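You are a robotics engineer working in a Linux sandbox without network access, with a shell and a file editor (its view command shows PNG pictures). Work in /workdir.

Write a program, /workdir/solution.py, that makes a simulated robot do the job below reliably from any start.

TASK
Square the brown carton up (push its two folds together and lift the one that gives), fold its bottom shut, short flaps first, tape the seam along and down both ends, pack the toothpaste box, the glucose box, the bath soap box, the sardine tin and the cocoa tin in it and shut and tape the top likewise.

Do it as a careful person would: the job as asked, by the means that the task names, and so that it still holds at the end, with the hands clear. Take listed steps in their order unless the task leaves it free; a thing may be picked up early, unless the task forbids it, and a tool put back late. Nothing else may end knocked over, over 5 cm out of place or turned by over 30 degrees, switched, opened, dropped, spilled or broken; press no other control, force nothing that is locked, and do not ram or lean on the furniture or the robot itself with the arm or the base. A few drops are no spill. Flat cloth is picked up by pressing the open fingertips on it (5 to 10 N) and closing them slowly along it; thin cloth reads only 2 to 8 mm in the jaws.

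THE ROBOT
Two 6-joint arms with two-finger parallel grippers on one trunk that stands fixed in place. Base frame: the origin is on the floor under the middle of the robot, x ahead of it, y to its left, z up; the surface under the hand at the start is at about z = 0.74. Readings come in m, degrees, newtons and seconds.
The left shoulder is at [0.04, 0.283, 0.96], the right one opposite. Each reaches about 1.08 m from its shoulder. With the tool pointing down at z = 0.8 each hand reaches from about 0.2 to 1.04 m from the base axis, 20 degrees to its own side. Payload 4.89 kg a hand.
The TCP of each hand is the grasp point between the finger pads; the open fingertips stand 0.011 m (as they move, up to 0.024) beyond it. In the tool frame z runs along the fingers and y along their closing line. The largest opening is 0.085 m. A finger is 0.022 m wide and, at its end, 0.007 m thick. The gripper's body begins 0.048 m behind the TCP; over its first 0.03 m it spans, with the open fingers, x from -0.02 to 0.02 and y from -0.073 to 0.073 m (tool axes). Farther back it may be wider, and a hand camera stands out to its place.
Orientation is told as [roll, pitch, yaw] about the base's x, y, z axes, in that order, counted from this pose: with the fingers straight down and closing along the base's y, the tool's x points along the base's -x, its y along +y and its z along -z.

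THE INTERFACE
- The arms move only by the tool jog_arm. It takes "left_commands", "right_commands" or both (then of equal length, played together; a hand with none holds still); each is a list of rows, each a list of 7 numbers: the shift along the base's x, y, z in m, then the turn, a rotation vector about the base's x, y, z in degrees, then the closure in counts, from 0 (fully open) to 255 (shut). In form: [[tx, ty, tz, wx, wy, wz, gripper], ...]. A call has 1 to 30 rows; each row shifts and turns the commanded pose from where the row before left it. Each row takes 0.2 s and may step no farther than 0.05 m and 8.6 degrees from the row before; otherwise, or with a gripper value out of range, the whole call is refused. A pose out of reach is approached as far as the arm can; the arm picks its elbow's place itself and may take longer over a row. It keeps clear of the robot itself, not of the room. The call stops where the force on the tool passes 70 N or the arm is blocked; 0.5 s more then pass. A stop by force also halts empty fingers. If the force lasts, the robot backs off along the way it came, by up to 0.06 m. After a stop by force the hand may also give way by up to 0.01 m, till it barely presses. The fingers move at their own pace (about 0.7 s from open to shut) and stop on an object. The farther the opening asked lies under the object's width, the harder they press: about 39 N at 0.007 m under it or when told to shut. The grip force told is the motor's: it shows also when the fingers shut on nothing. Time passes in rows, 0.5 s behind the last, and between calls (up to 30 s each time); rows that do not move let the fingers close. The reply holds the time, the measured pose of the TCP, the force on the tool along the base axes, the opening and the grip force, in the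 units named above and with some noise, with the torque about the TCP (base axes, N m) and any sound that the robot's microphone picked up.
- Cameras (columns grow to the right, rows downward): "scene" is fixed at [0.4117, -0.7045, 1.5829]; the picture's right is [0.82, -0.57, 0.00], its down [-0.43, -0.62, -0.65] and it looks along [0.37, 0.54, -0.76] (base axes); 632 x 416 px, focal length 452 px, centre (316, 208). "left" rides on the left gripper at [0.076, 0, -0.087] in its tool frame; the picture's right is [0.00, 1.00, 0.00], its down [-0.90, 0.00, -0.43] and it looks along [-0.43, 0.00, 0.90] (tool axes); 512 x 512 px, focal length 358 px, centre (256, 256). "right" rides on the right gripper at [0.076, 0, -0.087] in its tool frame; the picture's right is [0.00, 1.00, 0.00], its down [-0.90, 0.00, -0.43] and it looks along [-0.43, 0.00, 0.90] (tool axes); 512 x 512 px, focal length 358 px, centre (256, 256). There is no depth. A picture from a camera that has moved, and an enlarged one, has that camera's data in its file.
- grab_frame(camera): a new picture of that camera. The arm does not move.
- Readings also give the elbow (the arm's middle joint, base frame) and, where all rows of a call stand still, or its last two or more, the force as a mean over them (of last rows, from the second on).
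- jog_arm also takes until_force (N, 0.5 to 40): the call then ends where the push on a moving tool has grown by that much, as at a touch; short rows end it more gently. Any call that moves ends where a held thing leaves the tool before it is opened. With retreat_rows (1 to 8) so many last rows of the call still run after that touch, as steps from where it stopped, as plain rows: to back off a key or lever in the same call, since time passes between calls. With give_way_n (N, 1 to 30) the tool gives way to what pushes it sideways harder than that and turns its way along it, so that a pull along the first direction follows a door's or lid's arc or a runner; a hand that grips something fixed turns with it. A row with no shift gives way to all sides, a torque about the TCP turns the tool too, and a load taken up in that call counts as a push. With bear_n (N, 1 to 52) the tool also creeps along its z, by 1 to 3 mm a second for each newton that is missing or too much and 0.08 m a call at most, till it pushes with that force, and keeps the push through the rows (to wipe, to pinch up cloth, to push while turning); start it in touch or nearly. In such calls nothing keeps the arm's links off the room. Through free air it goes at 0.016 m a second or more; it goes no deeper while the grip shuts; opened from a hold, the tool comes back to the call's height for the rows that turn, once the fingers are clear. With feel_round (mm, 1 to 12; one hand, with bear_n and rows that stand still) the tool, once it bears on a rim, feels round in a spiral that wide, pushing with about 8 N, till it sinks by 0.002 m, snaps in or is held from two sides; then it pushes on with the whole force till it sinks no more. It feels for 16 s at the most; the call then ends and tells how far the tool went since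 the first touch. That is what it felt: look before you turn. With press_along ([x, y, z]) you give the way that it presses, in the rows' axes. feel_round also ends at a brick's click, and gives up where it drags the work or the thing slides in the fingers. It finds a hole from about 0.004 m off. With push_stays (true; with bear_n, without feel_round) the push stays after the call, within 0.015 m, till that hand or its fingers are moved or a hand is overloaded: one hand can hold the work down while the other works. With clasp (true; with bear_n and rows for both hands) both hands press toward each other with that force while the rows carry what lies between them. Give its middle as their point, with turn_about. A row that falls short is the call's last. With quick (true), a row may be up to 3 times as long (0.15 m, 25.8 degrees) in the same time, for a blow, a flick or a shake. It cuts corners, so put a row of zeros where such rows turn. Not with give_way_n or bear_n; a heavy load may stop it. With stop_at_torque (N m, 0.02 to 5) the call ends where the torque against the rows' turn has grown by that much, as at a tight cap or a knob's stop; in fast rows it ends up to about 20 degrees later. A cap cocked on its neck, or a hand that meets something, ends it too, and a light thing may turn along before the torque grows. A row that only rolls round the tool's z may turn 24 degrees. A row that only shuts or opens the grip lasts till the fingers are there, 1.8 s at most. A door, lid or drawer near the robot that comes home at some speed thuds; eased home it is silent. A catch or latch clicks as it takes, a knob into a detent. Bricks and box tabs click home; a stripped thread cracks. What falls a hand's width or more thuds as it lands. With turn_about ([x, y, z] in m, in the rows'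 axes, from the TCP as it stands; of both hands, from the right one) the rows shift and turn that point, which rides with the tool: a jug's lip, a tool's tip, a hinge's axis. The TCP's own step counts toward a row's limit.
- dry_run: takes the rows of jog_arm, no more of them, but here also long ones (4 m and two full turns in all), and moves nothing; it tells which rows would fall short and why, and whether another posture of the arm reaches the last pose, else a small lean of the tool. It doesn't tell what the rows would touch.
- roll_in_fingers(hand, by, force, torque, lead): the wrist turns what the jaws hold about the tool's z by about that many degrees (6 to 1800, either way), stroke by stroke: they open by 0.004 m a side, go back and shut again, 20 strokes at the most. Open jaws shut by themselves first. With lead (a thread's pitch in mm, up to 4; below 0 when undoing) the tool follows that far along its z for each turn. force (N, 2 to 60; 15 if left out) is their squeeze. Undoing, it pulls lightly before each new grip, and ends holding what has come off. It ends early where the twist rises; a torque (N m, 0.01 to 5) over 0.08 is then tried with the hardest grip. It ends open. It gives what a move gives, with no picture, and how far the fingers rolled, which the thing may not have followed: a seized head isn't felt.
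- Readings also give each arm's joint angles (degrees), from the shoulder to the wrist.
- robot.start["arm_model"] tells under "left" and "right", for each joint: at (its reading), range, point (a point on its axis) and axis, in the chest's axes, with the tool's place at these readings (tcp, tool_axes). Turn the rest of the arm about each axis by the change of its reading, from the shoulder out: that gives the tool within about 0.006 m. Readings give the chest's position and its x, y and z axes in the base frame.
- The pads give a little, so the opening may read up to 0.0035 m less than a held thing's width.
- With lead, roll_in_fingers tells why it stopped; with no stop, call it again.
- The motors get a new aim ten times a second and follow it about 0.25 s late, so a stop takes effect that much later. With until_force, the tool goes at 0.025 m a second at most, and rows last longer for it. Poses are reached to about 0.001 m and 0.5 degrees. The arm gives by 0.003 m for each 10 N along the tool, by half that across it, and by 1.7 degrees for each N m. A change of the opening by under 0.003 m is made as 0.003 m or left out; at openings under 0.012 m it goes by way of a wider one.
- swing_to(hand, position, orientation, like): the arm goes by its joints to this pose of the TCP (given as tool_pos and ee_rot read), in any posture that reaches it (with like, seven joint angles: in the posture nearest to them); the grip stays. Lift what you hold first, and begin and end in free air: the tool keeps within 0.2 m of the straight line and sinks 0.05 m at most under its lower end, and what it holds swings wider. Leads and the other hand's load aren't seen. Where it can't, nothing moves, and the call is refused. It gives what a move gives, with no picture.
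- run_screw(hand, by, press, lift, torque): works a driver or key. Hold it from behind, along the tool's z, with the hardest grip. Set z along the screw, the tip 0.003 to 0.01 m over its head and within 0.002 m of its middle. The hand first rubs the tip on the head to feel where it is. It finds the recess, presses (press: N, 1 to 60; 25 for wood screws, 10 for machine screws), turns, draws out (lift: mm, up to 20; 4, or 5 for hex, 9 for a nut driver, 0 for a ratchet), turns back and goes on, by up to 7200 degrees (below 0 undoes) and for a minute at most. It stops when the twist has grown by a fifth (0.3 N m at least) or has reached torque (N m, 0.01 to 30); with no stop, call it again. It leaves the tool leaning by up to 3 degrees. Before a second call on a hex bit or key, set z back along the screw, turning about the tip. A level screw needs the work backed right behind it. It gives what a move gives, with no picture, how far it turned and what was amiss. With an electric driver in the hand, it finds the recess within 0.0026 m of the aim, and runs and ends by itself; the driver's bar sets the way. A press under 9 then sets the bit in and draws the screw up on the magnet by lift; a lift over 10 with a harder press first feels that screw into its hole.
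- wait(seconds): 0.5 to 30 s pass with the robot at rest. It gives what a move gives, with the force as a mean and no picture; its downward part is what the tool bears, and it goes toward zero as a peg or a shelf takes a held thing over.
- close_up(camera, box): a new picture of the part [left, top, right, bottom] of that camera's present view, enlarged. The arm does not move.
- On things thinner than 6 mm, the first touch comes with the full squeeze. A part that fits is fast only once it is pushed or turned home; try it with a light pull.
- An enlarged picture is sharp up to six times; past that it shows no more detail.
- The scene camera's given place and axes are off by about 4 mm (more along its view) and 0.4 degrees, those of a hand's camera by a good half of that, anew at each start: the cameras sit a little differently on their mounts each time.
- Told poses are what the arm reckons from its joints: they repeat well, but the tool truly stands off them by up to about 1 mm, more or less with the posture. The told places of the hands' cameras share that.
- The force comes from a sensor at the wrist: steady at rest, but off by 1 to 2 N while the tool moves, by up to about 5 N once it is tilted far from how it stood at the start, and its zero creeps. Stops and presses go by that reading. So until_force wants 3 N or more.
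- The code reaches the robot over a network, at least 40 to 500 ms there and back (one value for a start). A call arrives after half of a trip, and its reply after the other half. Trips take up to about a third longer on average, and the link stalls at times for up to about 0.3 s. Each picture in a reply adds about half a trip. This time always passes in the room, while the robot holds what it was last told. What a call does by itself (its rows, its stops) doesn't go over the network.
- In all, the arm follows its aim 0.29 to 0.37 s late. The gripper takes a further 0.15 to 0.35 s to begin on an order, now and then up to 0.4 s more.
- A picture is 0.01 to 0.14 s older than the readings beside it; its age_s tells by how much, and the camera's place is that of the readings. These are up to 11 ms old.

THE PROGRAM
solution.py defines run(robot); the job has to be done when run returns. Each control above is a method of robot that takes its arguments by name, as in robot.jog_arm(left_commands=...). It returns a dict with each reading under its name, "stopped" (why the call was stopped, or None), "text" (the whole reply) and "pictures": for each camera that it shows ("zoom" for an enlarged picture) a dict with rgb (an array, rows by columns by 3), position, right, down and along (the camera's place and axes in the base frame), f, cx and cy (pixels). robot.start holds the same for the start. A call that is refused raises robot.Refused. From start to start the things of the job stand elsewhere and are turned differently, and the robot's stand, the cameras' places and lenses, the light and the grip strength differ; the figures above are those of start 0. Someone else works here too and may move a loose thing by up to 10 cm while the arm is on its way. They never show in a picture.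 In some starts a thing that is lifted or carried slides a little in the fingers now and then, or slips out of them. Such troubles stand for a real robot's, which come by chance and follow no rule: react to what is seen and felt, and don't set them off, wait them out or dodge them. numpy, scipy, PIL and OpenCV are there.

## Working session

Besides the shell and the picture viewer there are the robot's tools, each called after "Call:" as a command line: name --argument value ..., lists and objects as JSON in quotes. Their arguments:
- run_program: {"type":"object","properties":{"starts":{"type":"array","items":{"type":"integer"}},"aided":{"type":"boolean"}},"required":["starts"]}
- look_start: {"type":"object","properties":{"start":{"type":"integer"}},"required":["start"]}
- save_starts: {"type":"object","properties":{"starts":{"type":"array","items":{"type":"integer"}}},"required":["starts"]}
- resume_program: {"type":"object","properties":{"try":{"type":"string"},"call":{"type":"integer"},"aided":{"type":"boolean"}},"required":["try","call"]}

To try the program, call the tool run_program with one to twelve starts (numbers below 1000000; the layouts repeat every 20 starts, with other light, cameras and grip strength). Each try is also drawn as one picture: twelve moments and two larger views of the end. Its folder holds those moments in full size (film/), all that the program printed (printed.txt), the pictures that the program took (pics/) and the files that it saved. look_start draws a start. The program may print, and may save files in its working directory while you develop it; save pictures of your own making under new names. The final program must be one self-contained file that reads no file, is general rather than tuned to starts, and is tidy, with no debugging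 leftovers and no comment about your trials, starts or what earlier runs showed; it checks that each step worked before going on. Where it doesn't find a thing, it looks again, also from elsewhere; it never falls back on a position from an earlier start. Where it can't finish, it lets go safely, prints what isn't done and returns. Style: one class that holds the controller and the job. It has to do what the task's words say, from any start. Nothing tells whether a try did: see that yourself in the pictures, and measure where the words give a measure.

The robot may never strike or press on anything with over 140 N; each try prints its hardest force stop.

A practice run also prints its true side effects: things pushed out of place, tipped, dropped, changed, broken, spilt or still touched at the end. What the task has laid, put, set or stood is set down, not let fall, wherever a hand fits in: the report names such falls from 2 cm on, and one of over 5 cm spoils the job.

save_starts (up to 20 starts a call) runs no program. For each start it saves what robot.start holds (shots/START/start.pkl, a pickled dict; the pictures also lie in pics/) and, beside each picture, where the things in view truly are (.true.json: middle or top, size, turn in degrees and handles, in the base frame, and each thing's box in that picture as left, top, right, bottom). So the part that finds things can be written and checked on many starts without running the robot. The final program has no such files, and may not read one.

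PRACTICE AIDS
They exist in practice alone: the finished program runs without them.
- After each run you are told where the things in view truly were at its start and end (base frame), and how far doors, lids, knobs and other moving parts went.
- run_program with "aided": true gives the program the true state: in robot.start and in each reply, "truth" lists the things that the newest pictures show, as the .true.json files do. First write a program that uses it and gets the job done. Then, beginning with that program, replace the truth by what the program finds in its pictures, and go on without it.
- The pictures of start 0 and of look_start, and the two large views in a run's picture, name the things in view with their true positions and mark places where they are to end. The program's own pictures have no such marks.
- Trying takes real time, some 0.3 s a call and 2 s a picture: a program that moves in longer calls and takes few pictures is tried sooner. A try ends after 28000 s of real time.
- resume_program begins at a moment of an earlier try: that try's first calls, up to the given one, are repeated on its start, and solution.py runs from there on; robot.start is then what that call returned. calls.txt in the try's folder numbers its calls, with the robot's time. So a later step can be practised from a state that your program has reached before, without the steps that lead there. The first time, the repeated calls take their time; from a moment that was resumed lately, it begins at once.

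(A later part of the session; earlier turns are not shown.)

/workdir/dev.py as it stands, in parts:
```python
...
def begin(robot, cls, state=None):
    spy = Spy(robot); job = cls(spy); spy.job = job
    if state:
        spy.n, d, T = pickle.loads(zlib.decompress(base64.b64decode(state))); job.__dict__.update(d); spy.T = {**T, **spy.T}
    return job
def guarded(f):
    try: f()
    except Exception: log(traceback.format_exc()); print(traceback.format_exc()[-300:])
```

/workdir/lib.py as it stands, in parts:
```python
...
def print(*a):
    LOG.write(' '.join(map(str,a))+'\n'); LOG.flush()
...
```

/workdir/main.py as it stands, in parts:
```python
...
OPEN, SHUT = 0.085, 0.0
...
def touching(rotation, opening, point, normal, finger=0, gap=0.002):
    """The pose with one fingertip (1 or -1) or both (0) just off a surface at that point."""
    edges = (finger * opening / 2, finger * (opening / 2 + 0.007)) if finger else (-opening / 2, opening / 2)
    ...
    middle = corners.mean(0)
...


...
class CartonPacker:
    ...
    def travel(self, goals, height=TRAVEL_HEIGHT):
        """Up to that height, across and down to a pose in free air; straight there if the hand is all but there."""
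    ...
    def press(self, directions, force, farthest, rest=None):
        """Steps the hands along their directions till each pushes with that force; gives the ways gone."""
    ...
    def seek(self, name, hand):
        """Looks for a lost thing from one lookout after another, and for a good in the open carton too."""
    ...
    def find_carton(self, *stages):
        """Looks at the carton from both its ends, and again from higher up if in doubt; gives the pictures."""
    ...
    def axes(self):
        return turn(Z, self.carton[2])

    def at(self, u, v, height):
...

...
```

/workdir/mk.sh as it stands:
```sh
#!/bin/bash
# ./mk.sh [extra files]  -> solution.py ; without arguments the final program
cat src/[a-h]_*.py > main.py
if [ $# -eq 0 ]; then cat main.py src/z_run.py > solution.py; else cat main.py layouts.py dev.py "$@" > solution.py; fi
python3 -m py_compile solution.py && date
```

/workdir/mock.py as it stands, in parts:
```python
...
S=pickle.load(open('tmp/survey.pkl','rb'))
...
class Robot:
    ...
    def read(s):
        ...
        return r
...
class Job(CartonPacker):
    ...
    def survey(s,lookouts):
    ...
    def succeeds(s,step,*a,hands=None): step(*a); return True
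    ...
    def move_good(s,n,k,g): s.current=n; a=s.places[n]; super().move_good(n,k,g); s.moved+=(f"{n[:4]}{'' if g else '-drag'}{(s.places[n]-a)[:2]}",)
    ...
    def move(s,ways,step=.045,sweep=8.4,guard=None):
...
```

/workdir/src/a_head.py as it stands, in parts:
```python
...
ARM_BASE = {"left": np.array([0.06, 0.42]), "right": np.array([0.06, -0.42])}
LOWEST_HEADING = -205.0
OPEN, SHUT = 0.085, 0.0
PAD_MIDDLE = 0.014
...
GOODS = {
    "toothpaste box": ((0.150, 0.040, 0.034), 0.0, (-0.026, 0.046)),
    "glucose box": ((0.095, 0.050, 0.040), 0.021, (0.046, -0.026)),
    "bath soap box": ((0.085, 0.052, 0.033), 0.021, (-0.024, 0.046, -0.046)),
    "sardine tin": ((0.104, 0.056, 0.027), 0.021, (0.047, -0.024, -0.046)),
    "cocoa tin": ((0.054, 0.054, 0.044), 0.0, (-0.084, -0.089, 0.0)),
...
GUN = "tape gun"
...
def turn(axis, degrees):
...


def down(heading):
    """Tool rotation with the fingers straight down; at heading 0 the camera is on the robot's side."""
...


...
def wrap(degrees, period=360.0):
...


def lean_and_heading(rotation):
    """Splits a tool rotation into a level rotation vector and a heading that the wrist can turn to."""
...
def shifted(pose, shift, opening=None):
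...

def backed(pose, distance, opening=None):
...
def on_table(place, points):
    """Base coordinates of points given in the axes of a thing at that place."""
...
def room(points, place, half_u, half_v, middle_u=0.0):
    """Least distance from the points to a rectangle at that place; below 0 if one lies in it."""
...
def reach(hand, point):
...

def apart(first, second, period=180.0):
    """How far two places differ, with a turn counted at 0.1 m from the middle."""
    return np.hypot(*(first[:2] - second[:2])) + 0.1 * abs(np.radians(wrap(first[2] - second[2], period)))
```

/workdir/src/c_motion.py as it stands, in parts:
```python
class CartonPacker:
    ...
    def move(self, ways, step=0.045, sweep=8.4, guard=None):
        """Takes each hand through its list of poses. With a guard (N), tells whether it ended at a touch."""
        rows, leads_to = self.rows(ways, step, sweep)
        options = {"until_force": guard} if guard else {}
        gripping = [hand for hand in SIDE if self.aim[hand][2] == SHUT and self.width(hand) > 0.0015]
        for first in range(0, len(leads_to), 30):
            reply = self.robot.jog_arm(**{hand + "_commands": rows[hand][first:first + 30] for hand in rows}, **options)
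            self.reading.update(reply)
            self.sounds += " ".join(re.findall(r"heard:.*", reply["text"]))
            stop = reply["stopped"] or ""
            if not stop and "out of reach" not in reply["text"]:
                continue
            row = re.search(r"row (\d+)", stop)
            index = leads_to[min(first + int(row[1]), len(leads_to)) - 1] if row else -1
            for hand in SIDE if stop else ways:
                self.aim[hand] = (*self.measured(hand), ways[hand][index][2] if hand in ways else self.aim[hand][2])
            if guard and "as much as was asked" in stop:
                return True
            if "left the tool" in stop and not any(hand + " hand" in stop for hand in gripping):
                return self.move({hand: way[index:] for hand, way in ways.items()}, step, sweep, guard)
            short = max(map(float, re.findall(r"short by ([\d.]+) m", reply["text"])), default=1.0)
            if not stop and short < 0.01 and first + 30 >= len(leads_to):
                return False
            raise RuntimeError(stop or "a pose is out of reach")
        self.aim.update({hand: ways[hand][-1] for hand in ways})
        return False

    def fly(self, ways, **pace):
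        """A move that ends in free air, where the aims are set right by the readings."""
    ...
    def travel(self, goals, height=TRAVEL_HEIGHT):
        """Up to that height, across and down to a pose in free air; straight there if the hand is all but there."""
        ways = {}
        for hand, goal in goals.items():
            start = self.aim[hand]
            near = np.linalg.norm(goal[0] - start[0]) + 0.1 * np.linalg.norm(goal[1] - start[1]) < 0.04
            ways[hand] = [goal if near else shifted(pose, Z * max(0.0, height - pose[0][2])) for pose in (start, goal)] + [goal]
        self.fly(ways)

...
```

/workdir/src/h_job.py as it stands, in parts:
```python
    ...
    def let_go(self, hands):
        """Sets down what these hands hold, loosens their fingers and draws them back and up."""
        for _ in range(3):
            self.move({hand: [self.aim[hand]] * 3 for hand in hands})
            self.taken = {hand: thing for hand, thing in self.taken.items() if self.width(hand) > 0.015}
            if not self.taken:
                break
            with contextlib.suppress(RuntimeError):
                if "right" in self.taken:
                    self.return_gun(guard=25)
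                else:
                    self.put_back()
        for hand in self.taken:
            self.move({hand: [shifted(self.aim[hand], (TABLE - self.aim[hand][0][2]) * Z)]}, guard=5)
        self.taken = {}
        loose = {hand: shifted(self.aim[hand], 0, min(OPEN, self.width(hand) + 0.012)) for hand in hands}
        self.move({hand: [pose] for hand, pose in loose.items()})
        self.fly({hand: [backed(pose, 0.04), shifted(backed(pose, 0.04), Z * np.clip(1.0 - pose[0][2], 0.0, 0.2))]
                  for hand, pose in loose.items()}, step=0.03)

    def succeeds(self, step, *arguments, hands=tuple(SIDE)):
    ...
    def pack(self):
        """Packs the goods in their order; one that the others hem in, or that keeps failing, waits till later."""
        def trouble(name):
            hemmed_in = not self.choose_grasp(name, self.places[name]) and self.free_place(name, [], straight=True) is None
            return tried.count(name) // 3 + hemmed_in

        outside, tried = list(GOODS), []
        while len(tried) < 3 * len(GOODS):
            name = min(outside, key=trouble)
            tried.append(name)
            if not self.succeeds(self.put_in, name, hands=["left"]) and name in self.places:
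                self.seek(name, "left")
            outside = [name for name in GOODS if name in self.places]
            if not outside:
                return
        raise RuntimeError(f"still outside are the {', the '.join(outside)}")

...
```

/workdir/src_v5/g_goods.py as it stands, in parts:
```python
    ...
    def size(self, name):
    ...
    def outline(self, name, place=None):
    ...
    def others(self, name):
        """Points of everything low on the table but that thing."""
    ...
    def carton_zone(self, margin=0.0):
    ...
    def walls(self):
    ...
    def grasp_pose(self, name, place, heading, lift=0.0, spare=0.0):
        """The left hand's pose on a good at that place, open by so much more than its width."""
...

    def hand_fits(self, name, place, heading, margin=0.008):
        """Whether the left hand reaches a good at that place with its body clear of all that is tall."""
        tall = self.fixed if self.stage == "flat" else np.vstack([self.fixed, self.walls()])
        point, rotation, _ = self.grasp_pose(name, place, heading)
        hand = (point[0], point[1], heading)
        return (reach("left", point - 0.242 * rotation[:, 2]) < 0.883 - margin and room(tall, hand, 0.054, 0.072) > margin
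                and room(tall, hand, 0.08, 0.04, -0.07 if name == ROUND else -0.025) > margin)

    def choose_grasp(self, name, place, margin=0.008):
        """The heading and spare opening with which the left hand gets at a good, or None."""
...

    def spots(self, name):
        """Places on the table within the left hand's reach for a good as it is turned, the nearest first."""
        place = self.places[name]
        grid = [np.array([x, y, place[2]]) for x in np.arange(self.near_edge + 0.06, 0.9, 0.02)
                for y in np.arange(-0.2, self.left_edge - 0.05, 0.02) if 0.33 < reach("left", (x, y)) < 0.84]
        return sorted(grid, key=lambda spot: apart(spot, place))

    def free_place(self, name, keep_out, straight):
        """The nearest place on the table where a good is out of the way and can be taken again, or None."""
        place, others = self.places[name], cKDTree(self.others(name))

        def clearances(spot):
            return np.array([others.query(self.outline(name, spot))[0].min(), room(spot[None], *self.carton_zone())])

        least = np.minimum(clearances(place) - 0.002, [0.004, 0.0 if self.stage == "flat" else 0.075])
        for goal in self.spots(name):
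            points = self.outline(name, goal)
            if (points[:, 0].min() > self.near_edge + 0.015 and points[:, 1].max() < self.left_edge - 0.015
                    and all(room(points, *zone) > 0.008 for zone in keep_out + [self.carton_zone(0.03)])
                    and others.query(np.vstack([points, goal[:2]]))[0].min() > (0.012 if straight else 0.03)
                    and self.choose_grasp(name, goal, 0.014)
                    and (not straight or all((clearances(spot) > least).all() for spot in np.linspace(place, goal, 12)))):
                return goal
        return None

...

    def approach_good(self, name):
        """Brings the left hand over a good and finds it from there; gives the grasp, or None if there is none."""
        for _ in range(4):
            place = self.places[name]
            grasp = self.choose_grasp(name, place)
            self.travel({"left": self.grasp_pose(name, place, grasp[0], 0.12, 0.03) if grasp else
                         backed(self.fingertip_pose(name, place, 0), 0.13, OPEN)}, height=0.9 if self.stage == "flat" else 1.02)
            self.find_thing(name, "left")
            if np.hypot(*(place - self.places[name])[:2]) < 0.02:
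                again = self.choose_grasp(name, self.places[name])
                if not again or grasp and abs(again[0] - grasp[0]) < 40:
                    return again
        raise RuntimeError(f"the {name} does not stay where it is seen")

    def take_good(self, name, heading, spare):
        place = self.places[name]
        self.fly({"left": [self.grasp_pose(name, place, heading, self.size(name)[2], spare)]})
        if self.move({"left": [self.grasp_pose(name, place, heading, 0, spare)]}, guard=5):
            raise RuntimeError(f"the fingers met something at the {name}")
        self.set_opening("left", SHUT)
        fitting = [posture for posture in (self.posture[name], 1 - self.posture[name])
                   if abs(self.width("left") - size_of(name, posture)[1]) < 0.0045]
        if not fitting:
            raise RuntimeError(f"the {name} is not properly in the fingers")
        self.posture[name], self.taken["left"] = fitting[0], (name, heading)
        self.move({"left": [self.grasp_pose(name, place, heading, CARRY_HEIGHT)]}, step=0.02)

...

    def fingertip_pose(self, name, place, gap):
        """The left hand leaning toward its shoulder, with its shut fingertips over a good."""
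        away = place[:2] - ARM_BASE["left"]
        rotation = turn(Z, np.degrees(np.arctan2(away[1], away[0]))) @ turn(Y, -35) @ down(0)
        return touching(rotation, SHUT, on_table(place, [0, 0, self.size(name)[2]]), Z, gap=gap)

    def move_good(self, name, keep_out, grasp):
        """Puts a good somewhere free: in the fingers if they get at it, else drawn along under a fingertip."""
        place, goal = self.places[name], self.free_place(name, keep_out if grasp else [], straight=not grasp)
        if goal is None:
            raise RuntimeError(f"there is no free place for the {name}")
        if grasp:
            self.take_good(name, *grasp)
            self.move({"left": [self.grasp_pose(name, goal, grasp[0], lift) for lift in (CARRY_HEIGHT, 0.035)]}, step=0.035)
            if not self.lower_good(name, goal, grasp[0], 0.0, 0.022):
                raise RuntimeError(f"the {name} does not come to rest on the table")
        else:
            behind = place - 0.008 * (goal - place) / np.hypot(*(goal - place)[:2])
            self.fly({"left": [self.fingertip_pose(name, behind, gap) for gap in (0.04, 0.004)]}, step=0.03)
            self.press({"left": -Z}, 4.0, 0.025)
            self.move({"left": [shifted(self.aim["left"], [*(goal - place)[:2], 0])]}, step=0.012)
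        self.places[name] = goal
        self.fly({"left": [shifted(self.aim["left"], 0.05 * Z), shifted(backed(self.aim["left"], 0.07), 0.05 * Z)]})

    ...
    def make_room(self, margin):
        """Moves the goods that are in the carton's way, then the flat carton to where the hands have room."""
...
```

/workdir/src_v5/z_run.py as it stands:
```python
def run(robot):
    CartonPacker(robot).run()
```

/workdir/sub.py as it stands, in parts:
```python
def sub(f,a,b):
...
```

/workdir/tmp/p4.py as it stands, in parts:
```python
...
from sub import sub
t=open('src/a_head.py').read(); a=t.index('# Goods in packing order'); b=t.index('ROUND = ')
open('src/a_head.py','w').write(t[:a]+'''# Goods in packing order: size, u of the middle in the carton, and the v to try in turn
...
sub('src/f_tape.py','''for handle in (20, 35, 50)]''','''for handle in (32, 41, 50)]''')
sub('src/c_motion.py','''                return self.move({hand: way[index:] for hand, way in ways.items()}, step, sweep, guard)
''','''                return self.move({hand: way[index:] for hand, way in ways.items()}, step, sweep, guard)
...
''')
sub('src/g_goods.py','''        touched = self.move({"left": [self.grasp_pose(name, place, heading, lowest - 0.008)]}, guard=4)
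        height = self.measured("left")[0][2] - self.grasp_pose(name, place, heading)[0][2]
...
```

View /workdir/tmp/m.png

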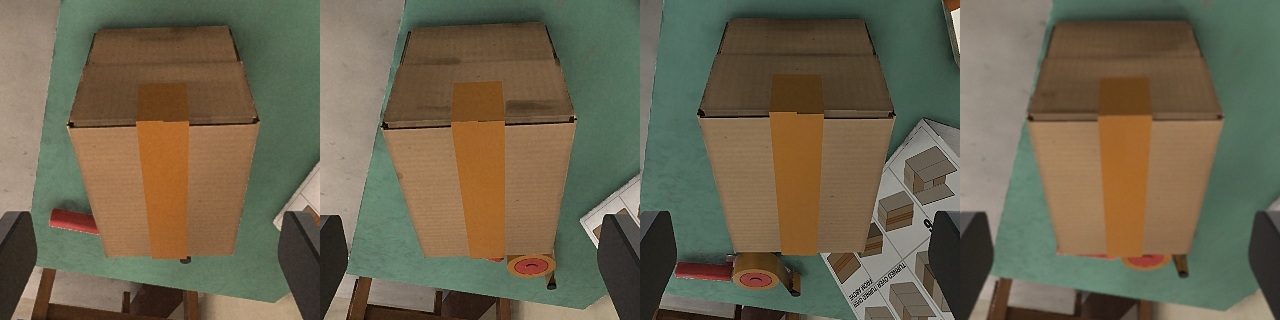

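```bash
cd /workdir && rm -rf src_v6 && cp -r src src_v6 && cat sub.py && python3 - <<'E'
from sub import sub
sub('src/a_head.py','''def apart(first''','''def within_reach(hand, pose):
    """The pose, drawn toward the hand's shoulder as far as the arm needs."""
    wrist = pose[0] - WRIST * pose[1][:, 2]
    excess = reach(hand, wrist) - np.sqrt(0.9 ** 2 - (wrist[2] - SHOULDER_HEIGHT) ** 2)
    return shifted(pose, np.append(ARM_BASE[hand] - wrist[:2], 0) * max(0.0, excess) / reach(hand, wrist))


def apart(first''')
sub('src/a_head.py','''LOWEST_HEADING = -205.0
''','''SHOULDER_HEIGHT, WRIST = 0.96, 0.242
LOWEST_HEADING = -205.0
''')
sub('src/c_motion.py','''            index = leads_to[min(first + int(row[1]), len(leads_to)) - 1] if row else -1
''','''            index = leads_to[min(first + (int(row[1]) if row else 30), len(leads_to)) - 1]
''')
sub('src/c_motion.py','''            if "left the tool" in stop and not any(hand + " hand" in stop for hand in gripping):
                return self.move({hand: way[index:] for hand, way in ways.items()}, step, sweep, guard)
            short = max(map(float, re.findall(r"short by ([\\d.]+) m", reply["text"])), default=1.0)
            if not stop and short < 0.01 and first + 30 >= len(leads_to):
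                return False
            raise RuntimeError(stop or "a pose is out of reach")
''','''            nearly = not stop and max(map(float, re.findall(r"short by ([\\d.]+) m", reply["text"])), default=1.0) < 0.01
            if nearly and first + 30 >= len(leads_to):
                return False
            if nearly or "left the tool" in stop and not any(hand + " hand" in stop for hand in gripping):
                return self.move({hand: way[index:] for hand, way in ways.items()}, step, sweep, guard)
            raise RuntimeError(stop or "a pose is out of reach")
''')
sub('src/c_motion.py','''            ways[hand] = [goal if near else shifted(pose, Z * max(0.0, height - pose[0][2])) for pose in (start, goal)] + [goal]
''','''            raised = [within_reach(hand, shifted(pose, Z * (height - pose[0][2]))) if pose[0][2] < height else pose
                      for pose in (start, goal)]
            ways[hand] = [goal] * 3 if near else raised + [goal]
''')
sub('src/h_job.py','''        self.fly({hand: [backed(pose, 0.04), shifted(backed(pose, 0.04), Z * np.clip(1.0 - pose[0][2], 0.0, 0.2))]
                  for hand, pose in loose.items()}, step=0.03)
''','''        self.fly({hand: [within_reach(hand, shifted(backed(pose, 0.04), Z * lift)) for lift in (0.0, np.clip(1.0 - pose[0][2], 0.0, 0.2))]
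                  for hand, pose in loose.items()}, step=0.03)
''')
sub('src/h_job.py','''            if not self.succeeds(self.put_in, name, hands=["left"]) and name in self.places:
                self.seek(name, "left")
''','''            if not self.succeeds(self.put_in, name, hands=["left"]):
                self.find_carton("top open")
                if name in self.places:
                    self.seek(name, "left")
''')
g='src/g_goods.py'
sub(g,'''    def hand_fits(self, name, place, heading, margin=0.008):
        """Whether the left hand reaches a good at that place with its body clear of all that is tall."""
        tall = self.fixed if self.stage == "flat" else np.vstack([self.fixed, self.walls()])
        point, rotation, _ = self.grasp_pose(name, place, heading)
        hand = (point[0], point[1], heading)
        return (reach("left", point - 0.242 * rotation[:, 2]) < 0.883 - margin and room(tall, hand, 0.054, 0.072) > margin
''','''    def tall_things(self):
        return self.fixed if self.stage == "flat" else np.vstack([self.fixed, self.walls()])

    def hand_fits(self, name, place, heading, margin=0.008):
        """Whether the left hand reaches a good at that place with its body clear of all that is tall."""
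        point, rotation, _ = self.grasp_pose(name, place, heading)
        hand, tall = (point[0], point[1], heading), self.tall_things()
        return (reach("left", point - WRIST * rotation[:, 2]) < 0.883 - margin and room(tall, hand, 0.054, 0.072) > margin
''')
sub(g,'''    def spots(self, name):''','''    def choose_lean(self, name, goal):
        """The left hand's rotation for drawing a good to a place, leaning toward its shoulder if it fits so, or None."""
        place, tall = self.places[name], self.tall_things()
        x, y = place[:2] - ARM_BASE["left"]
        for heading in sorted(range(-170, 121, 10), key=lambda h: abs(wrap(h - np.degrees(np.arctan2(y, x))))):
            for lean, length in ((35, 0.25), (20, 0.16)):
                rotation = turn(Z, heading) @ turn(Y, -lean) @ down(0)
                if all(room(tall, (*spot, heading), length / 2, 0.072, 0.014 - length / 2) > 0.004
                       and reach("left", spot - WRIST * rotation[:2, 2]) < 0.883 for spot in np.linspace(place[:2], goal[:2], 6)):
                    return rotation
        return None

    def spots(self, name):''')
sub(g,'''                    and (not straight or all((clearances(spot) > least).all() for spot in np.linspace(place, goal, 12)))):
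''','''                    and (not straight or all((clearances(spot) > least).all() for spot in np.linspace(place, goal, 12))
                         and self.choose_lean(name, goal) is not None)):
''')
E
./mk.sh; cat > tmp/n1.py <<'E'
import sys; sys.path.insert(0,'.')
from mock import *
def one(k):
    rng=np.random.default_rng(k); r=Robot(S[k]); r.note=lambda *a:0; j=Job(r); r.job=j
    r.jog_arm=lambda **k:r.read()
    j.survey([]); j.make_room(0); j.carton=j.work_place.copy(); j.stage='top open'; out=[]; P={n:p.copy() for n,p in j.places.items()}
    for i,n in enumerate(GOODS):
        for t in range(25):
            j.places={m:P[m].copy() for m in [GUN]+list(GOODS)[i:]}
            p=P[n]
            if not j.choose_grasp(n,p):
                g=j.free_place(n,[],True); p=p if g is None else g
            a=rng.uniform(0,6.283); d=rng.uniform(.05,.1); q=p+[d*np.cos(a),d*np.sin(a),rng.uniform(-10,10)]; j.places[n]=q; o=j.outline(n)
            if o[:,0].min()<j.near_edge+.01 or o[:,1].max()>j.left_edge-.01 or room(o,*j.carton_zone())<.006 or cKDTree(j.others(n)).query(np.vstack([o,q[:2]]))[0].min()<.008: continue
            if j.choose_grasp(n,q): res='grasp'
            else:
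                g=j.free_place(n,[],True); loc=((on_table(q,[0,0,0])-j.at(0,0,0))@j.axes())[:2]
                if g is None: res='none-lean' if j.choose_lean(n,q) is None else 'none-place'; print(k,n,res,loc,q,'room %.3f'%room(q[None],*j.carton_zone()),'fixed %.3f'%cKDTree(j.fixed).query(q[:2])[0],flush=True)
                else:
                    R=j.choose_lean(n,g); x,y=q[:2]-ARM_BASE['left']; res='default' if abs(wrap(lean_and_heading(R)[2]-np.degrees(np.arctan2(y,x))))<6 and R[2,2]>-.85 else 'other'
            out.append(res)
    return out
if __name__=='__main__':
    from multiprocessing import Pool
    print(collections.Counter(sum(Pool(2).map(one,range(20)),[])))
E
time OMP_NUM_THREADS=1 python3 tmp/n1.py | tail -80
```

```text
def sub(f,a,b):
    t=open(f).read(); assert t.count(a)==1,(f,a,t.count(a)); open(f,'w').write(t.replace(a,b))
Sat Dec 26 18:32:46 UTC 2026multiprocessing.pool.RemoteTraceback: 
"""
Traceback (most recent call last):
  File "/workdir/tmp/n1.py", line 6, in one
    j.survey([]); j.make_room(0); j.carton=j.work_place.copy(); j.stage='top open'; out=[]; P={n:p.copy() for n,p in j.places.items()}
                  ~~~~~~~~~~~^^^
  File "/workdir/main.py", line 1332, in make_room
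    self.move_good(name, zones, self.approach_good(name))
    ~~~~~~~~~~~~~~^^^^^^^^^^^^^^^^^^^^^^^^^^^^^^^^^^^^^^^
  File "/workdir/mock.py", line 95, in move_good
    def move_good(s,n,k,g): s.current=n; a=s.places[n]; super().move_good(n,k,g); s.moved+=(f"{n[:4]}{'' if g else '-drag'}{(s.places[n]-a)[:2]}",)
                                                        ~~~~~~~~~~~~~~~~~^^^^^^^
  File "/workdir/main.py", line 1235, in move_good
    raise RuntimeError(f"the {name} does not come to rest on the table")
RuntimeError: the glucose box does not come to rest on the table
"""

The above exception was the direct cause of the following exception:

Traceback (most recent call last):
  File "/workdir/tmp/n1.py", line 25, in <module>
    print(collections.Counter(sum(Pool(2).map(one,range(20)),[])))
                                  ~~~~~~~~~~~^^^^^^^^^^^^^^^
RuntimeError: the glucose box does not come to rest on the table

real	0m9.161s
user	0m15.608s
sys	0m0.192s
```

```bash
cd /workdir && sed -i 's/    r.jog_arm=lambda \*\*k:r.read()/    j.take_good=lambda *a:0; j.lower_good=lambda *a:1; j.move=lambda *a,**k:0/' tmp/n1.py && time OMP_NUM_THREADS=1 python3 tmp/n1.py | tail -90
```

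```text
15 toothpaste box none-place [ 0.256 -0.035] [   0.848   -0.146 -136.258] room 0.169 fixed 0.059
15 toothpaste box none-place [ 0.281 -0.024] [   0.867   -0.127 -134.006] room 0.194 fixed 0.049
15 toothpaste box none-place [0.218 0.034] [   0.789   -0.094 -142.779] room 0.131 fixed 0.134
15 toothpaste box none-place [0.254 0.021] [   0.827   -0.093 -127.143] room 0.167 fixed 0.101
15 toothpaste box none-place [0.302 0.083] [   0.85    -0.019 -127.686] room 0.215 fixed 0.140
Counter({'grasp': 1554, 'default': 189, 'other': 68, 'none-place': 5})
real	0m20.550s
user	0m38.118s
sys	0m0.104s
```

```bash
cd /workdir && python3 - <<'E'
from sub import sub
g='src/g_goods.py'
sub(g,'((35, 0.25), (20, 0.16))','((35, 0.25), (20, 0.2))')
sub(g,'''            grasp = self.choose_grasp(name, place)
            self.travel({"left": self.grasp_pose(name, place, grasp[0], 0.12, 0.03) if grasp else
                         backed(self.fingertip_pose(name, place, 0), 0.13, OPEN)}, height=0.9 if self.stage == "flat" else 1.02)
''','''            grasp = self.choose_grasp(name, place)
            self.hover(self.grasp_pose(name, place, grasp[0], 0.12, 0.03) if grasp else backed(self.fingertip_pose(name, place), 0.13, OPEN))
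''')
sub(g,'''    def approach_good(self, name):''','''    def hover(self, pose):
        self.travel({"left": pose}, height=0.9 if self.stage == "flat" else 1.02)

    def approach_good(self, name):''')
sub(g,'''        self.fly({"left": [self.grasp_pose(name, place, heading, self.size(name)[2], spare)]})
        if self.move({"left": [self.grasp_pose(name, place, heading, 0, spare)]}, guard=5):
            raise RuntimeError(f"the fingers met something at the {name}")
''','''        for lift, guard in ((self.size(name)[2], 15), (0.0, 5)):
            if self.move({"left": [self.grasp_pose(name, place, heading, lift, spare)]}, guard=guard):
                raise RuntimeError(f"the hand met something at the {name}")
''')
sub(g,'''    def fingertip_pose(self, name, place, gap):
        """The left hand leaning toward its shoulder, with its shut fingertips over a good."""
        away = place[:2] - ARM_BASE["left"]
        rotation = turn(Z, np.degrees(np.arctan2(away[1], away[0]))) @ turn(Y, -35) @ down(0)
        return touching(rotation, SHUT, on_table(place, [0, 0, self.size(name)[2]]), Z, gap=gap)
''','''    def fingertip_pose(self, name, goal):
        """The left hand with its shut fingertips just over a good, ready to draw it to a place."""
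        rotation = self.choose_lean(name, goal)
        if rotation is None:
            raise RuntimeError(f"the hand has no room at the {name}")
        return touching(rotation, SHUT, on_table(self.places[name], [0, 0, self.size(name)[2]]), Z, gap=0.004)
''')
sub(g,'''            behind = place - 0.008 * (goal - place) / np.hypot(*(goal - place)[:2])
            self.fly({"left": [self.fingertip_pose(name, behind, gap) for gap in (0.04, 0.004)]}, step=0.03)
            self.press({"left": -Z}, 4.0, 0.025)
            self.move({"left": [shifted(self.aim["left"], [*(goal - place)[:2], 0])]}, step=0.012)
''','''            way = (goal - place) * [1, 1, 0]
            start = shifted(self.fingertip_pose(name, goal), -0.008 * way / np.linalg.norm(way))
            self.hover(backed(start, 0.13))
            if self.move({"left": [shifted(start, 0.036 * Z), start]}, guard=15):
                raise RuntimeError(f"the hand met something at the {name}")
            self.press({"left": -Z}, 4.0, 0.025)
            self.move({"left": [shifted(self.aim["left"], way)]}, step=0.012)
''')
E
./mk.sh; time OMP_NUM_THREADS=1 python3 tmp/n1.py | tail -40
```

```text
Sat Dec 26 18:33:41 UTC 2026
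15 toothpaste box none-place [ 0.256 -0.035] [   0.848   -0.146 -136.258] room 0.169 fixed 0.059
15 toothpaste box none-place [ 0.281 -0.024] [   0.867   -0.127 -134.006] room 0.194 fixed 0.049
15 toothpaste box none-place [0.218 0.034] [   0.789   -0.094 -142.779] room 0.131 fixed 0.134
15 toothpaste box none-place [0.254 0.021] [   0.827   -0.093 -127.143] room 0.167 fixed 0.101
15 toothpaste box none-place [0.302 0.083] [   0.85    -0.019 -127.686] room 0.215 fixed 0.140
Counter({'grasp': 1554, 'default': 189, 'other': 68, 'none-place': 5})
real	0m18.066s
user	0m35.091s
sys	0m0.104s
```

```bash
cd /workdir && cat > tmp/n2.py <<'E'
import sys; sys.path.insert(0,'.')
from mock import *
def one(k):
    rng=np.random.default_rng(k); r=Robot(S[k]); j=Job(r); r.job=j
    j.survey([]); j.make_room(0); j.carton=j.work_place.copy(); j.find_carton('top open'); r.bad={}; out=[]; P={n:p.copy() for n,p in j.places.items()}
    for i,n in enumerate(GOODS):
        for t in range(25):
            j.places={m:P[m].copy() for m in [GUN]+list(GOODS)[i:]}
            p=P[n]
            if not j.choose_grasp(n,p):
                g=j.free_place(n,[],True); p=p if g is None else g
            a=rng.uniform(0,6.283); d=rng.uniform(.05,.1); q=p+[d*np.cos(a),d*np.sin(a),rng.uniform(-10,10)]; j.places[n]=q; o=j.outline(n)
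            if o[:,0].min()<j.near_edge+.01 or o[:,1].max()>j.left_edge-.01 or room(o,*j.carton_zone())<.006 or cKDTree(j.others(n)).query(np.vstack([o,q[:2]]))[0].min()<.008: continue
            if j.choose_grasp(n,q): continue
            g=j.free_place(n,[],True)
            if g is None: continue
            R=j.choose_lean(n,g); x,y=q[:2]-ARM_BASE['left']
            if abs(wrap(lean_and_heading(R)[2]-np.degrees(np.arctan2(y,x))))<6 and R[2,2]>-.85 and rng.random()<.7: continue
            loc=((on_table(q,[0,0,0])-j.at(0,0,0))@j.axes())[:2]; r.bad={}
            j.move_good(n,[],j.approach_good(n)); j.approach_good(n)
            bad={kk[1].split(':')[0]+' '+kk[2]:round(v) for kk,v in r.bad.items()}
            if bad: out.append(f'{k} {n} {loc} h{lean_and_heading(R)[2]:.0f} l{np.degrees(np.arccos(-R[2,2])):.0f} {bad}')
            else: out.append('')
    return out
if __name__=='__main__':
    from multiprocessing import Pool
    o=sum(Pool(2).map(one,range(20)),[]); print(len(o)); print('\n'.join(x for x in o if x))
E
time OMP_NUM_THREADS=1 python3 tmp/n2.py | cut -c1-330 | tail -60
```

```text
149
4 bath soap box [-0.034  0.4  ] h-40 l35 {'hover L j3': 1, 'move_good L j3': 1}
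real	0m46.826s
user	1m25.663s
sys	0m0.134s
```

```bash
cd /workdir && python3 - <<'E'
from sub import sub
g='src/g_goods.py'
sub(g,'''                       and reach("left", spot - WRIST * rotation[:2, 2]) < 0.883 for spot in np.linspace(place[:2], goal[:2], 6)):
''','''                       and 0.33 < reach("left", spot - WRIST * rotation[:2, 2]) < 0.883
                       for spot in np.linspace(place[:2], goal[:2], 6)):
''')
sub('src/h_job.py','''        outside, tried = list(GOODS), []
        while len(tried) < 3 * len(GOODS):
            name = min(outside, key=trouble)
''','''        tried = []
        while outside := [name for name in GOODS if name in self.places]:
            if len(tried) == 3 * len(GOODS):
                raise RuntimeError(f"still outside are the {', the '.join(outside)}")
            name = min(outside, key=trouble)
''')
sub('src/h_job.py','''                    self.seek(name, "left")
            outside = [name for name in GOODS if name in self.places]
            if not outside:
                return
        raise RuntimeError(f"still outside are the {', the '.join(outside)}")
''','''                    self.seek(name, "left")
''')
E
cat x_seal.py; cat res.py; cat > x_pack.py <<'E'
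def run(robot):
    job = begin(robot, Aided, STATE)
    def go():
        job.find_carton("top open"); job.seek("bath soap box", "left"); job.pack(); job.find_carton("top open")
    guarded(go)
E
./mk.sh; OMP_NUM_THREADS=1 python3 mock.py | grep -v "^The carton" | cut -c1-200; python3 res.py 040_start87 218; ./mk.sh x_pack.py
```

```text
def run(robot):
    job = begin(robot, Aided, STATE)
    def go():
        if SKIP:
            fold = job.fold_flaps
            def once():
                job.creased = {'left', 'right'}; del job.__dict__['fold_flaps']
            job.robot.dump = lambda: None
            job.fold_flaps = once
        job.seal('bottom')
    guarded(go)
SKIP = True
# res.py rundir call -> layouts.py holding the job's state after that call
import sys,pickle,base64,zlib,numpy as np,glob
D=glob.glob(f'runs/{sys.argv[1]}*')[0]; n=int(sys.argv[2]); f=open(D+'/states.pkl','rb')
while True:
    k,d,T=pickle.load(f)
    if k==n: break
d['fixed']=np.load(D+'/fixed.npy')
open('layouts.py','w').write('STATE = %r\n'%base64.b64encode(zlib.compress(pickle.dumps((k,d,T)))).decode())
print(D,k); print([l for l in open(D+'/calls.txt') if l.split()[0].rstrip(':.')==str(n)][:1])
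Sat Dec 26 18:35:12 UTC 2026
0 t=661 calls=276 edge 0.51 work [ 0.645 -0.15 ] bath[0.03 0.04] coco[0.145 0.23 ] flat[-0.04   0.04   4.288] sard-drag[-0.106  0.075] lifts 8 23 3 6 0
1 t=624 calls=259 edge 0.46 work [ 0.59 -0.2 ] flat[-0.02 -0.02  0.  ] gluc-drag[-0.044  0.026] lifts 3 11 18 0 7
2 t=638 calls=272 edge 0.36 work [ 0.56 -0.23] coco[-0.005  0.083] bath[0.037 0.208] gluc[0.032 0.045] lifts 2 4 3 18 3
3 t=624 calls=268 edge 0.36 work [ 0.575 -0.21 ] gluc[0.048 0.077] bath[-0.07   0.063] flat[-0.06  0.06  0.  ] lifts 0 2 23 4 4
4 t=590 calls=250 edge 0.36 work [ 0.575 -0.21 ] flat[ 0.    -0.02  -2.991] lifts 0 0 9 0 8
5 t=581 calls=244 edge 0.46 work [ 0.595 -0.2  ]  lifts 2 10 0 7 3
6 t=604 calls=252 edge 0.46 work [ 0.595 -0.2  ] toot-drag[-0.081  0.024] lifts 4 0 3 6 14
7 t=621 calls=260 edge 0.41 work [ 0.575 -0.21 ] gluc[-0.     0.097] bath-drag[-0.046  0.034] lifts 4 3 6 4 13
8 t=626 calls=265 edge 0.51 work [ 0.64 -0.15] bath[-0.091  0.241] flat[-0.06  0.04  0.  ] toot-drag[-0.021  0.117] lifts 4 2 9 8 0
9 t=588 calls=250 edge 0.46 work [ 0.595 -0.2  ] flat[ 0.   -0.02  0.  ] lifts 13 3 7 5 5
10 t=578 calls=244 edge 0.37 work [ 0.575 -0.21 ]  lifts 5 8 7 0 14
11 t=618 calls=262 edge 0.51 work [ 0.64 -0.15] gluc[0.022 0.268] coco[0.173 0.03 ] lifts 7 14 0 13 4
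12 t=609 calls=256 edge 0.46 work [ 0.595 -0.21 ] flat[ 0.     0.    -4.675] toot-drag[-0.008  0.012] lifts 0 0 5 3 12
13 t=586 calls=247 edge 0.42 work [ 0.575 -0.21 ]  lifts 6 0 5 5 14
14 t=576 calls=244 edge 0.41 work [ 0.56 -0.23]  lifts 5 3 5 2 16
15 t=668 calls=284 edge 0.46 work [ 0.595 -0.2  ] sard[-0.009  0.036] gluc[0.045 0.012] coco[0.116 0.148] flat[-0.02   0.02   8.466] toot-drag[-0.1    0.061] lifts 2 8 5 22 6
16 t=585 calls=245 edge 0.36 work [ 0.575 -0.21 ]  lifts 2 0 23 1 7
17 t=599 calls=251 edge 0.36 work [ 0.575 -0.21 ] flat[ 0.   -0.04  0.  ] lifts 0 8 10 0 11
18 t=651 calls=273 edge 0.46 work [ 0.595 -0.2  ] coco[0.007 0.266] gluc-drag[0.029 0.035] flat[-0.04   0.02  12.458] toot-drag[-0.044  0.146] lifts 11 4 3 16 11
19 t=578 calls=245 edge 0.36 work [ 0.575 -0.21 ]  lifts 2 0 20 0 13
bottom shut grip_gun:892 R gun 20 8@0 8@1 8@2 8@3 8@4
bottom shut grip_gun:894 R gun 20 2@0 2@1 2@2 2@3 2@4
flat swing:708 L gluc 1 6@4
flat swing:708 L coco 1 2@16
top open take_good:1192 L coco 1 2@10
top shut grip_gun:892 R gun 20 8@0 8@1 8@2 8@3 8@4
top shut grip_gun:894 R gun 20 2@0 2@1 2@2 2@3 2@4
top shut return_gun:988 R reach 1 1@0
runs/040_start87 218
['218 420.2 s jog_arm\n']
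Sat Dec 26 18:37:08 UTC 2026
```

Call:
resume_program --try "runs/040_start87" --call 218 --aided true

```text
start 87: the program ran to its end; ended at 571 s after 64 calls; force stops 0; side effects: none; picture: runs/041_start87/film.png
truly, at the start (base frame, m): brown carton middle [0.61, -0.265, 0.742], turned -90.0 degrees; toothpaste box middle [0.79, 0.049, 0.757], turned -100.0 degrees; brown carton inside top [0.565, -0.265, 0.828], turned -90.0 degrees; glucose box middle [0.561, -0.033, 0.76], turned 63.0 degrees; bath soap box middle [0.789, -0.092, 0.756], turned -105.0 degrees; sardine tin middle [0.673, 0.141, 0.753], turned 118.0 degrees; cocoa tin middle [0.467, 0.069, 0.762], turned 11.0 degrees; brown carton back wall middle [0.61, -0.435, 0.752], turned to 178.0 degrees (shut 90.0, open 0.0); brown carton back bottom flap middle [0.516, -0.435, 0.752], turned to 0.0 degrees (shut 90.0, open 0.0); brown carton back top flap middle [0.704, -0.435, 0.752], turned to 0.0 degrees (shut 90.0, open 0.0); brown carton right bottom flap middle [0.52, -0.47, 0.745], turned to -0.0 degrees (shut 90.0, open 0.0); red tape gun middle [0.624, -0.701, 0.769], turned 10.0 degrees; brown carton front bottom flap middle [0.516, -0.265, 0.742], turned to 0.0 degrees (shut 90.0, open 0.0); brown carton front top flap middle [0.704, -0.265, 0.742], turned to 0.0 degrees (shut 90.0, open 0.0); brown carton left wall middle [0.61, -0.23, 0.749], turned to 2.0 degrees (shut 90.0, open 0.0); brown carton left bottom flap middle [0.52, -0.23, 0.749], turned to 0.0 degrees (shut 90.0, open 0.0)
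truly, at the end (base frame, m): brown carton middle [0.657, -0.181, 0.792], turned -70.0 degrees; bath soap box middle [0.605, -0.222, 0.796], turned -159.0 degrees; sardine tin middle [0.581, -0.158, 0.8], turned -160.0 degrees; cocoa tin middle [0.607, -0.29, 0.769], turned 16.0 degrees; brown carton right top flap middle [0.617, -0.326, 0.882], turned to -0.0 degrees (shut 90.0, open 0.0); brown carton left top flap middle [0.534, -0.097, 0.882], turned to -0.0 degrees (shut 90.0, open 0.0); brown carton right wall middle [0.617, -0.326, 0.792], turned to 89.3 degrees (shut 90.0, open 0.0); brown carton left wall middle [0.534, -0.097, 0.792], turned to 89.3 degrees (shut 90.0, open 0.0); brown carton front top flap middle [0.657, -0.181, 0.886], turned to -0.3 degrees (shut 90.0, open 0.0); brown carton back top flap middle [0.495, -0.242, 0.886], turned to 1.0 degrees (shut 90.0, open 0.0); brown carton right bottom flap middle [0.602, -0.285, 0.745], turned to 89.7 degrees (shut 90.0, open 0.0); brown carton left bottom flap middle [0.549, -0.137, 0.745], turned to 89.7 degrees (shut 90.0, open 0.0); brown carton back wall middle [0.494, -0.242, 0.792], turned to 90.7 degrees (shut 90.0, open 0.0); carton leaflet middle [0.969, -0.35, 0.873], turned -90.0 degrees; red tape gun middle [0.624, -0.702, 0.769], turned 11.0 degrees
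truly, parts that move: brown carton back wall turns from 90 (shut) to 0 (open) degrees: 178 at the start, 45 to 178 on the way, 90.7 at the end; brown carton back bottom flap turns from 90 (shut) to 0 (open) degrees: 0 at the start, -0.7 to 90.3 on the way, 90 at the end; brown carton back top flap turns from 90 (shut) to 0 (open) degrees: 0 at the start, 0 to 2 on the way, 1 at the end; brown carton right bottom flap turns from 90 (shut) to 0 (open) degrees: -0 at the start, -0 to 95.2 on the way, 89.7 at the end; brown carton front bottom flap turns from 90 (shut) to 0 (open) degrees: 0 at the start, 0 to 90.3 on the way, 90 at the end; brown carton front top flap turns from 90 (shut) to 0 (open) degrees: 0 at the start, -0.6 to 0.4 on the way, -0.3 at the end; brown carton left wall turns from 90 (shut) to 0 (open) degrees: 2 at the start, 2 to 135 on the way, 89.3 at the end; brown carton left bottom flap turns from 90 (shut) to 0 (open) degrees: 0 at the start, 0 to 94.2 on the way, 89.7 at the end
```

```bash
cd /workdir && cut -c1-150 runs/041_start87/log.txt | head -50; tail -8 runs/041_start87/log.txt | cut -c1-150
```

```text
219 [425] find_carton:613 L(503,-2,1038) F(0.1,0.5,-0.5) w85 R(651,-416,1038) F(0.5,-1.3,0.8) w85  bbf=90 C(657,-181,792)y20t90 fbf=90 lbf=90 rbf=90
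   carton top open [ 0.5777 -0.2098 19.9014] q0.93 (3,0,-0)
      toothpaste box (-0,-25,23) 0.09856279932100165 6
      glucose box (22,46,27) 0.09856279932100165 0
      bath soap box (158,41,16) 55.098562799321 0
      sardine tin (209,297,13) -81.901437200679 0
      cocoa tin (-9,300,22) -8.901437200678998 0
222 [430] look_over:532 L(449,110,1239) F(0.0,-0.7,0.4) w85  bbf=90 C(657,-181,792)y20t90 fbf=90 rbf=90
   thing bath soap box [  0.7281  -0.1181 -47.9786]  q0.84 (16,-0,57) on
224 [433] look_over:532 L(680,110,1200) F(-0.7,-0.3,0.5) w85  bbf=90 C(657,-181,792)y20t90 fbf=90 rbf=90
   thing bath soap box [   0.715    -0.1179 -103.7523]  q1.00 (3,0,1) on
226 [438] hover:1174 L(731,-31,910) F(-0.4,0.0,-0.9) w85  C(657,-181,792)y20t90 fbf=90 lbf=90 rbf=90
   thing bath soap box [   0.7138   -0.1172 -105.4024]  q1.00 (2,1,-0) on
228 [442] hover:1174 L(741,-43,909) F(-0.1,-0.1,-0.9) w0  bbf=90 C(657,-181,792)y20t90 fbf=90 lbf=90
229 [448] move_good:1244 L(715,-112,802) F(-0.3,-0.2,-0.7) w0  bbf=90 C(657,-181,792)y20t90 fbf=90 lbf=90 rbf=90
230 [449] press:511 L(715,-112,801) F(-0.4,-0.3,-0.5) w0  bbf=90 C(657,-181,792)y20t90 fbf=90 lbf=90 rbf=90
231 [450] press:511 L(716,-112,800) F(-0.6,-0.4,-0.8) w0  bbf=90 C(657,-181,792)y20t90 fbf=90 lbf=90 rbf=90
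232 [451] press:511 L(716,-112,799) F(-1.7,-0.8,2.3) w0  bbf=90 C(657,-181,792)y20t90 fbf=90 lbf=90 rbf=90
233 [452] press:511 L(716,-112,799) F(-0.5,-0.6,2.2) w0  bbf=90 C(657,-181,792)y20t90 fbf=90 lbf=90 rbf=90
234 [453] press:511 L(716,-112,799) F(-0.8,-0.7,2.3) w0  bbf=90 C(657,-181,792)y20t90 fbf=90 lbf=90 rbf=90
235 [454] press:511 L(716,-112,799) F(-1.3,-0.3,4.3) w0  bbf=90 C(657,-181,792)y20t90 fbf=90 lbf=90 rbf=90
236 [456] move_good:1247 L(732,-55,799) F(-1.5,-2.1,3.0) w0  bbf=90 C(657,-181,792)y20t90 fbf=90 lbf=90 rbf=90
237 [457] move_good:1249 L(746,-18,905) F(-0.2,-0.1,-1.7) w0  C(657,-181,792)y20t90 fbf=90 lbf=90 rbf=90
238 [464] hover:1174 L(729,-60,1019) F(0.0,0.0,0.3) w83  C(657,-181,792)y20t90 fbf=90 lbf=90 rbf=90
239 [466] hover:1174 L(730,-60,886) F(0.0,0.5,1.1) w83  bbf=90 C(657,-181,792)y20t90 fbf=90 lbf=90
   thing bath soap box [   0.7287   -0.0617 -104.8536]  q1.00 (-0,-1,0) on
241 [470] take_good:1192 L(728,-62,799) F(0.1,0.1,1.1) w75  bbf=90 C(657,-181,792)y20t90 fbf=90 lbf=90 rbf=90
242 [473] take_good:1192 L(728,-62,766) F(-0.2,0.2,1.0) w75  bbf=90 C(657,-181,792)y20t90 fbf=90 lbf=90 rbf=90
243 [475] take_good:1194 L(728,-62,766) F(0.1,-0.1,0.9) w52  bbf=90 C(657,-181,792)y20t90 fbf=90 lbf=90 rbf=90
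244 [476] take_good:1200 L(728,-61,828) F(0.0,0.2,-1.0) w52  bbf=90 C(657,-181,792)y20t90 fbf=90 lbf=90 rbf=90
245 [479] put_in:1262 L(749,20,988) F(0.1,0.1,-0.7) w52  C(657,-181,792)y20t90 lbf=90 rbf=90
246 [480] watch_carton:621 R(680,-492,1039) F(0.1,-1.5,0.2) w85  C(657,-181,792)y20t90 fbf=90 lbf=90
   carton top open [ 0.5784 -0.2093 19.2316] q0.94 (3,0,-1)
248 [483] put_in:1269 L(605,-225,988) F(0.3,0.5,-0.6) w52  C(657,-181,792)y20t90 fbf=90 rbf=90
249 [492] lower_good:1206 L(606,-225,808) F(-0.1,0.3,0.9) w52 STOP row 5 (left hand): the force on the tool changed by as much as w  bbf=90 C(657,-181
250 [493] lower_good:1206 L(606,-225,808) F(-0.1,-0.2,-0.8) w52 STOP row 1 (left hand): the force on the tool changed by as much as w  bbf=90 C(657,-1
251 [494] lower_good:1213 L(606,-225,808) F(0.0,-0.2,0.3) w60  bbf=90 C(657,-181,792)y20t90 fbf=90 lbf=90 rbf=90
252 [496] put_in:1273 L(605,-225,988) F(0.2,-0.1,0.1) w60  C(657,-181,792)y20t90 fbf=90 rbf=90
253 [500] hover:1174 L(672,140,886) F(-0.6,0.2,1.2) w85  C(657,-181,792)y20t90 lbf=90 rbf=90
   thing sardine tin [  0.6737   0.1411 118.1028]  q1.00 (1,0,0) on
255 [505] take_good:1192 L(674,142,792) F(-0.2,0.4,1.1) w78  C(657,-181,792)y20t90 fbf=90 lbf=90
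256 [507] take_good:1192 L(674,141,765) F(0.0,0.0,1.3) w78  C(657,-181,792)y20t90 fbf=90 lbf=90
257 [509] take_good:1194 L(674,141,765) F(0.3,0.2,1.2) w56  C(657,-181,792)y20t90 fbf=90 lbf=90
258 [511] take_good:1200 L(674,142,827) F(-0.1,-0.1,-1.6) w56  C(657,-181,792)y20t90 fbf=90 lbf=90
259 [513] put_in:1262 L(690,101,987) F(-0.1,-0.2,-1.0) w56  C(657,-181,792)y20t90 lbf=90 rbf=90
260 [515] watch_carton:621 R(680,-492,1040) F(0.1,-1.5,0.3) w85  C(657,-181,792)y20t90 lbf=90 rbf=90
   carton top open [ 0.5783 -0.2093 19.2262] q0.94 (3,0,-1)
262 [518] put_in:1269 L(580,-158,987) F(0.0,0.2,-1.3) w56  bbf=90 C(657,-181,792)y20t90 fbf=90 lbf=90
263 [526] lower_good:1206 L(582,-158,812) F(0.1,0.0,-0.8) w56 STOP row 5 (left hand): the force on the tool changed by as much as w  bbf=90 C(657,-181
264 [528] lower_good:1206 L(582,-158,812) F(0.0,-0.2,1.3) w56 STOP row 1 (left hand): the force on the tool changed by as much as w  bbf=90 C(657,-181
279 [567] put_in:1273 L(606,-289,1002) F(0.2,0.2,-0.9) w63  bbf=90 C(657,-181,792)y20t90 fbf=90 rbf=90
280 [570] find_carton:613 L(502,-3,1038) F(-0.5,0.5,-0.1) w85 R(652,-416,1038) F(-0.2,-1.3,0.7) w85  C(657,-181,792)y20t90 lbf=90 rbf=90
   carton top open [ 0.5772 -0.21   20.2976] q0.94 (2,0,0)
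      toothpaste box (1,-24,23) -0.2975700110492312 6
      glucose box (23,46,27) -0.2975700110492312 0
      bath soap box (22,-21,56) 0.7024299889507688 6
      sardine tin (22,47,60) -0.2975700110492312 0
      cocoa tin (0,-85,29) -4.297570011049231 0
```

View /workdir/runs/041_start87/film.png

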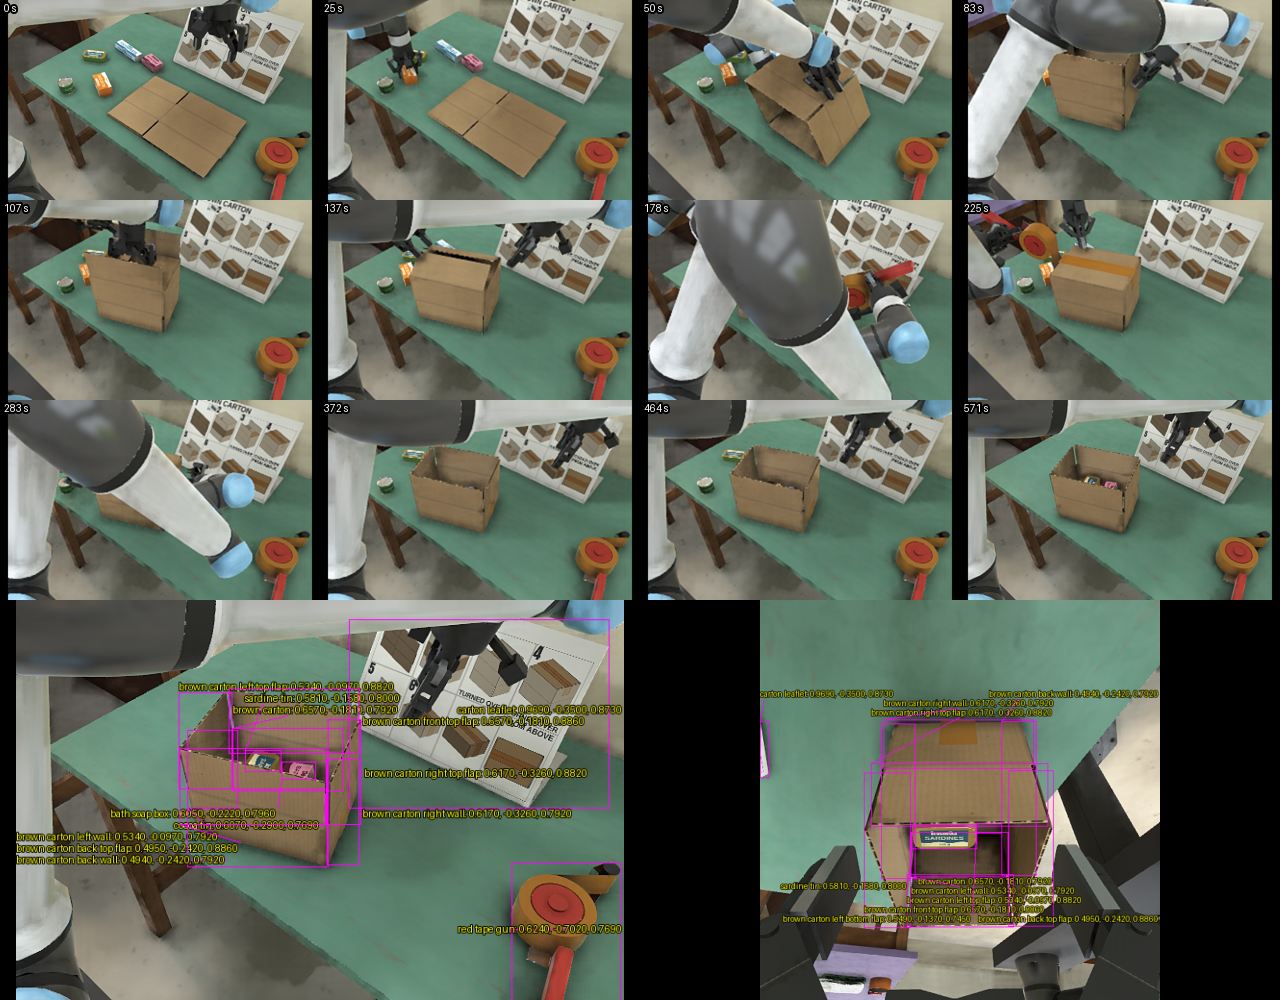

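```bash
cd /workdir && : > layouts.py; ./mk.sh x_full.py; cat x_full.py
```

```text
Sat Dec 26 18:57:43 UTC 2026
def run(robot):
    guarded(begin(robot, Aided).run)
```

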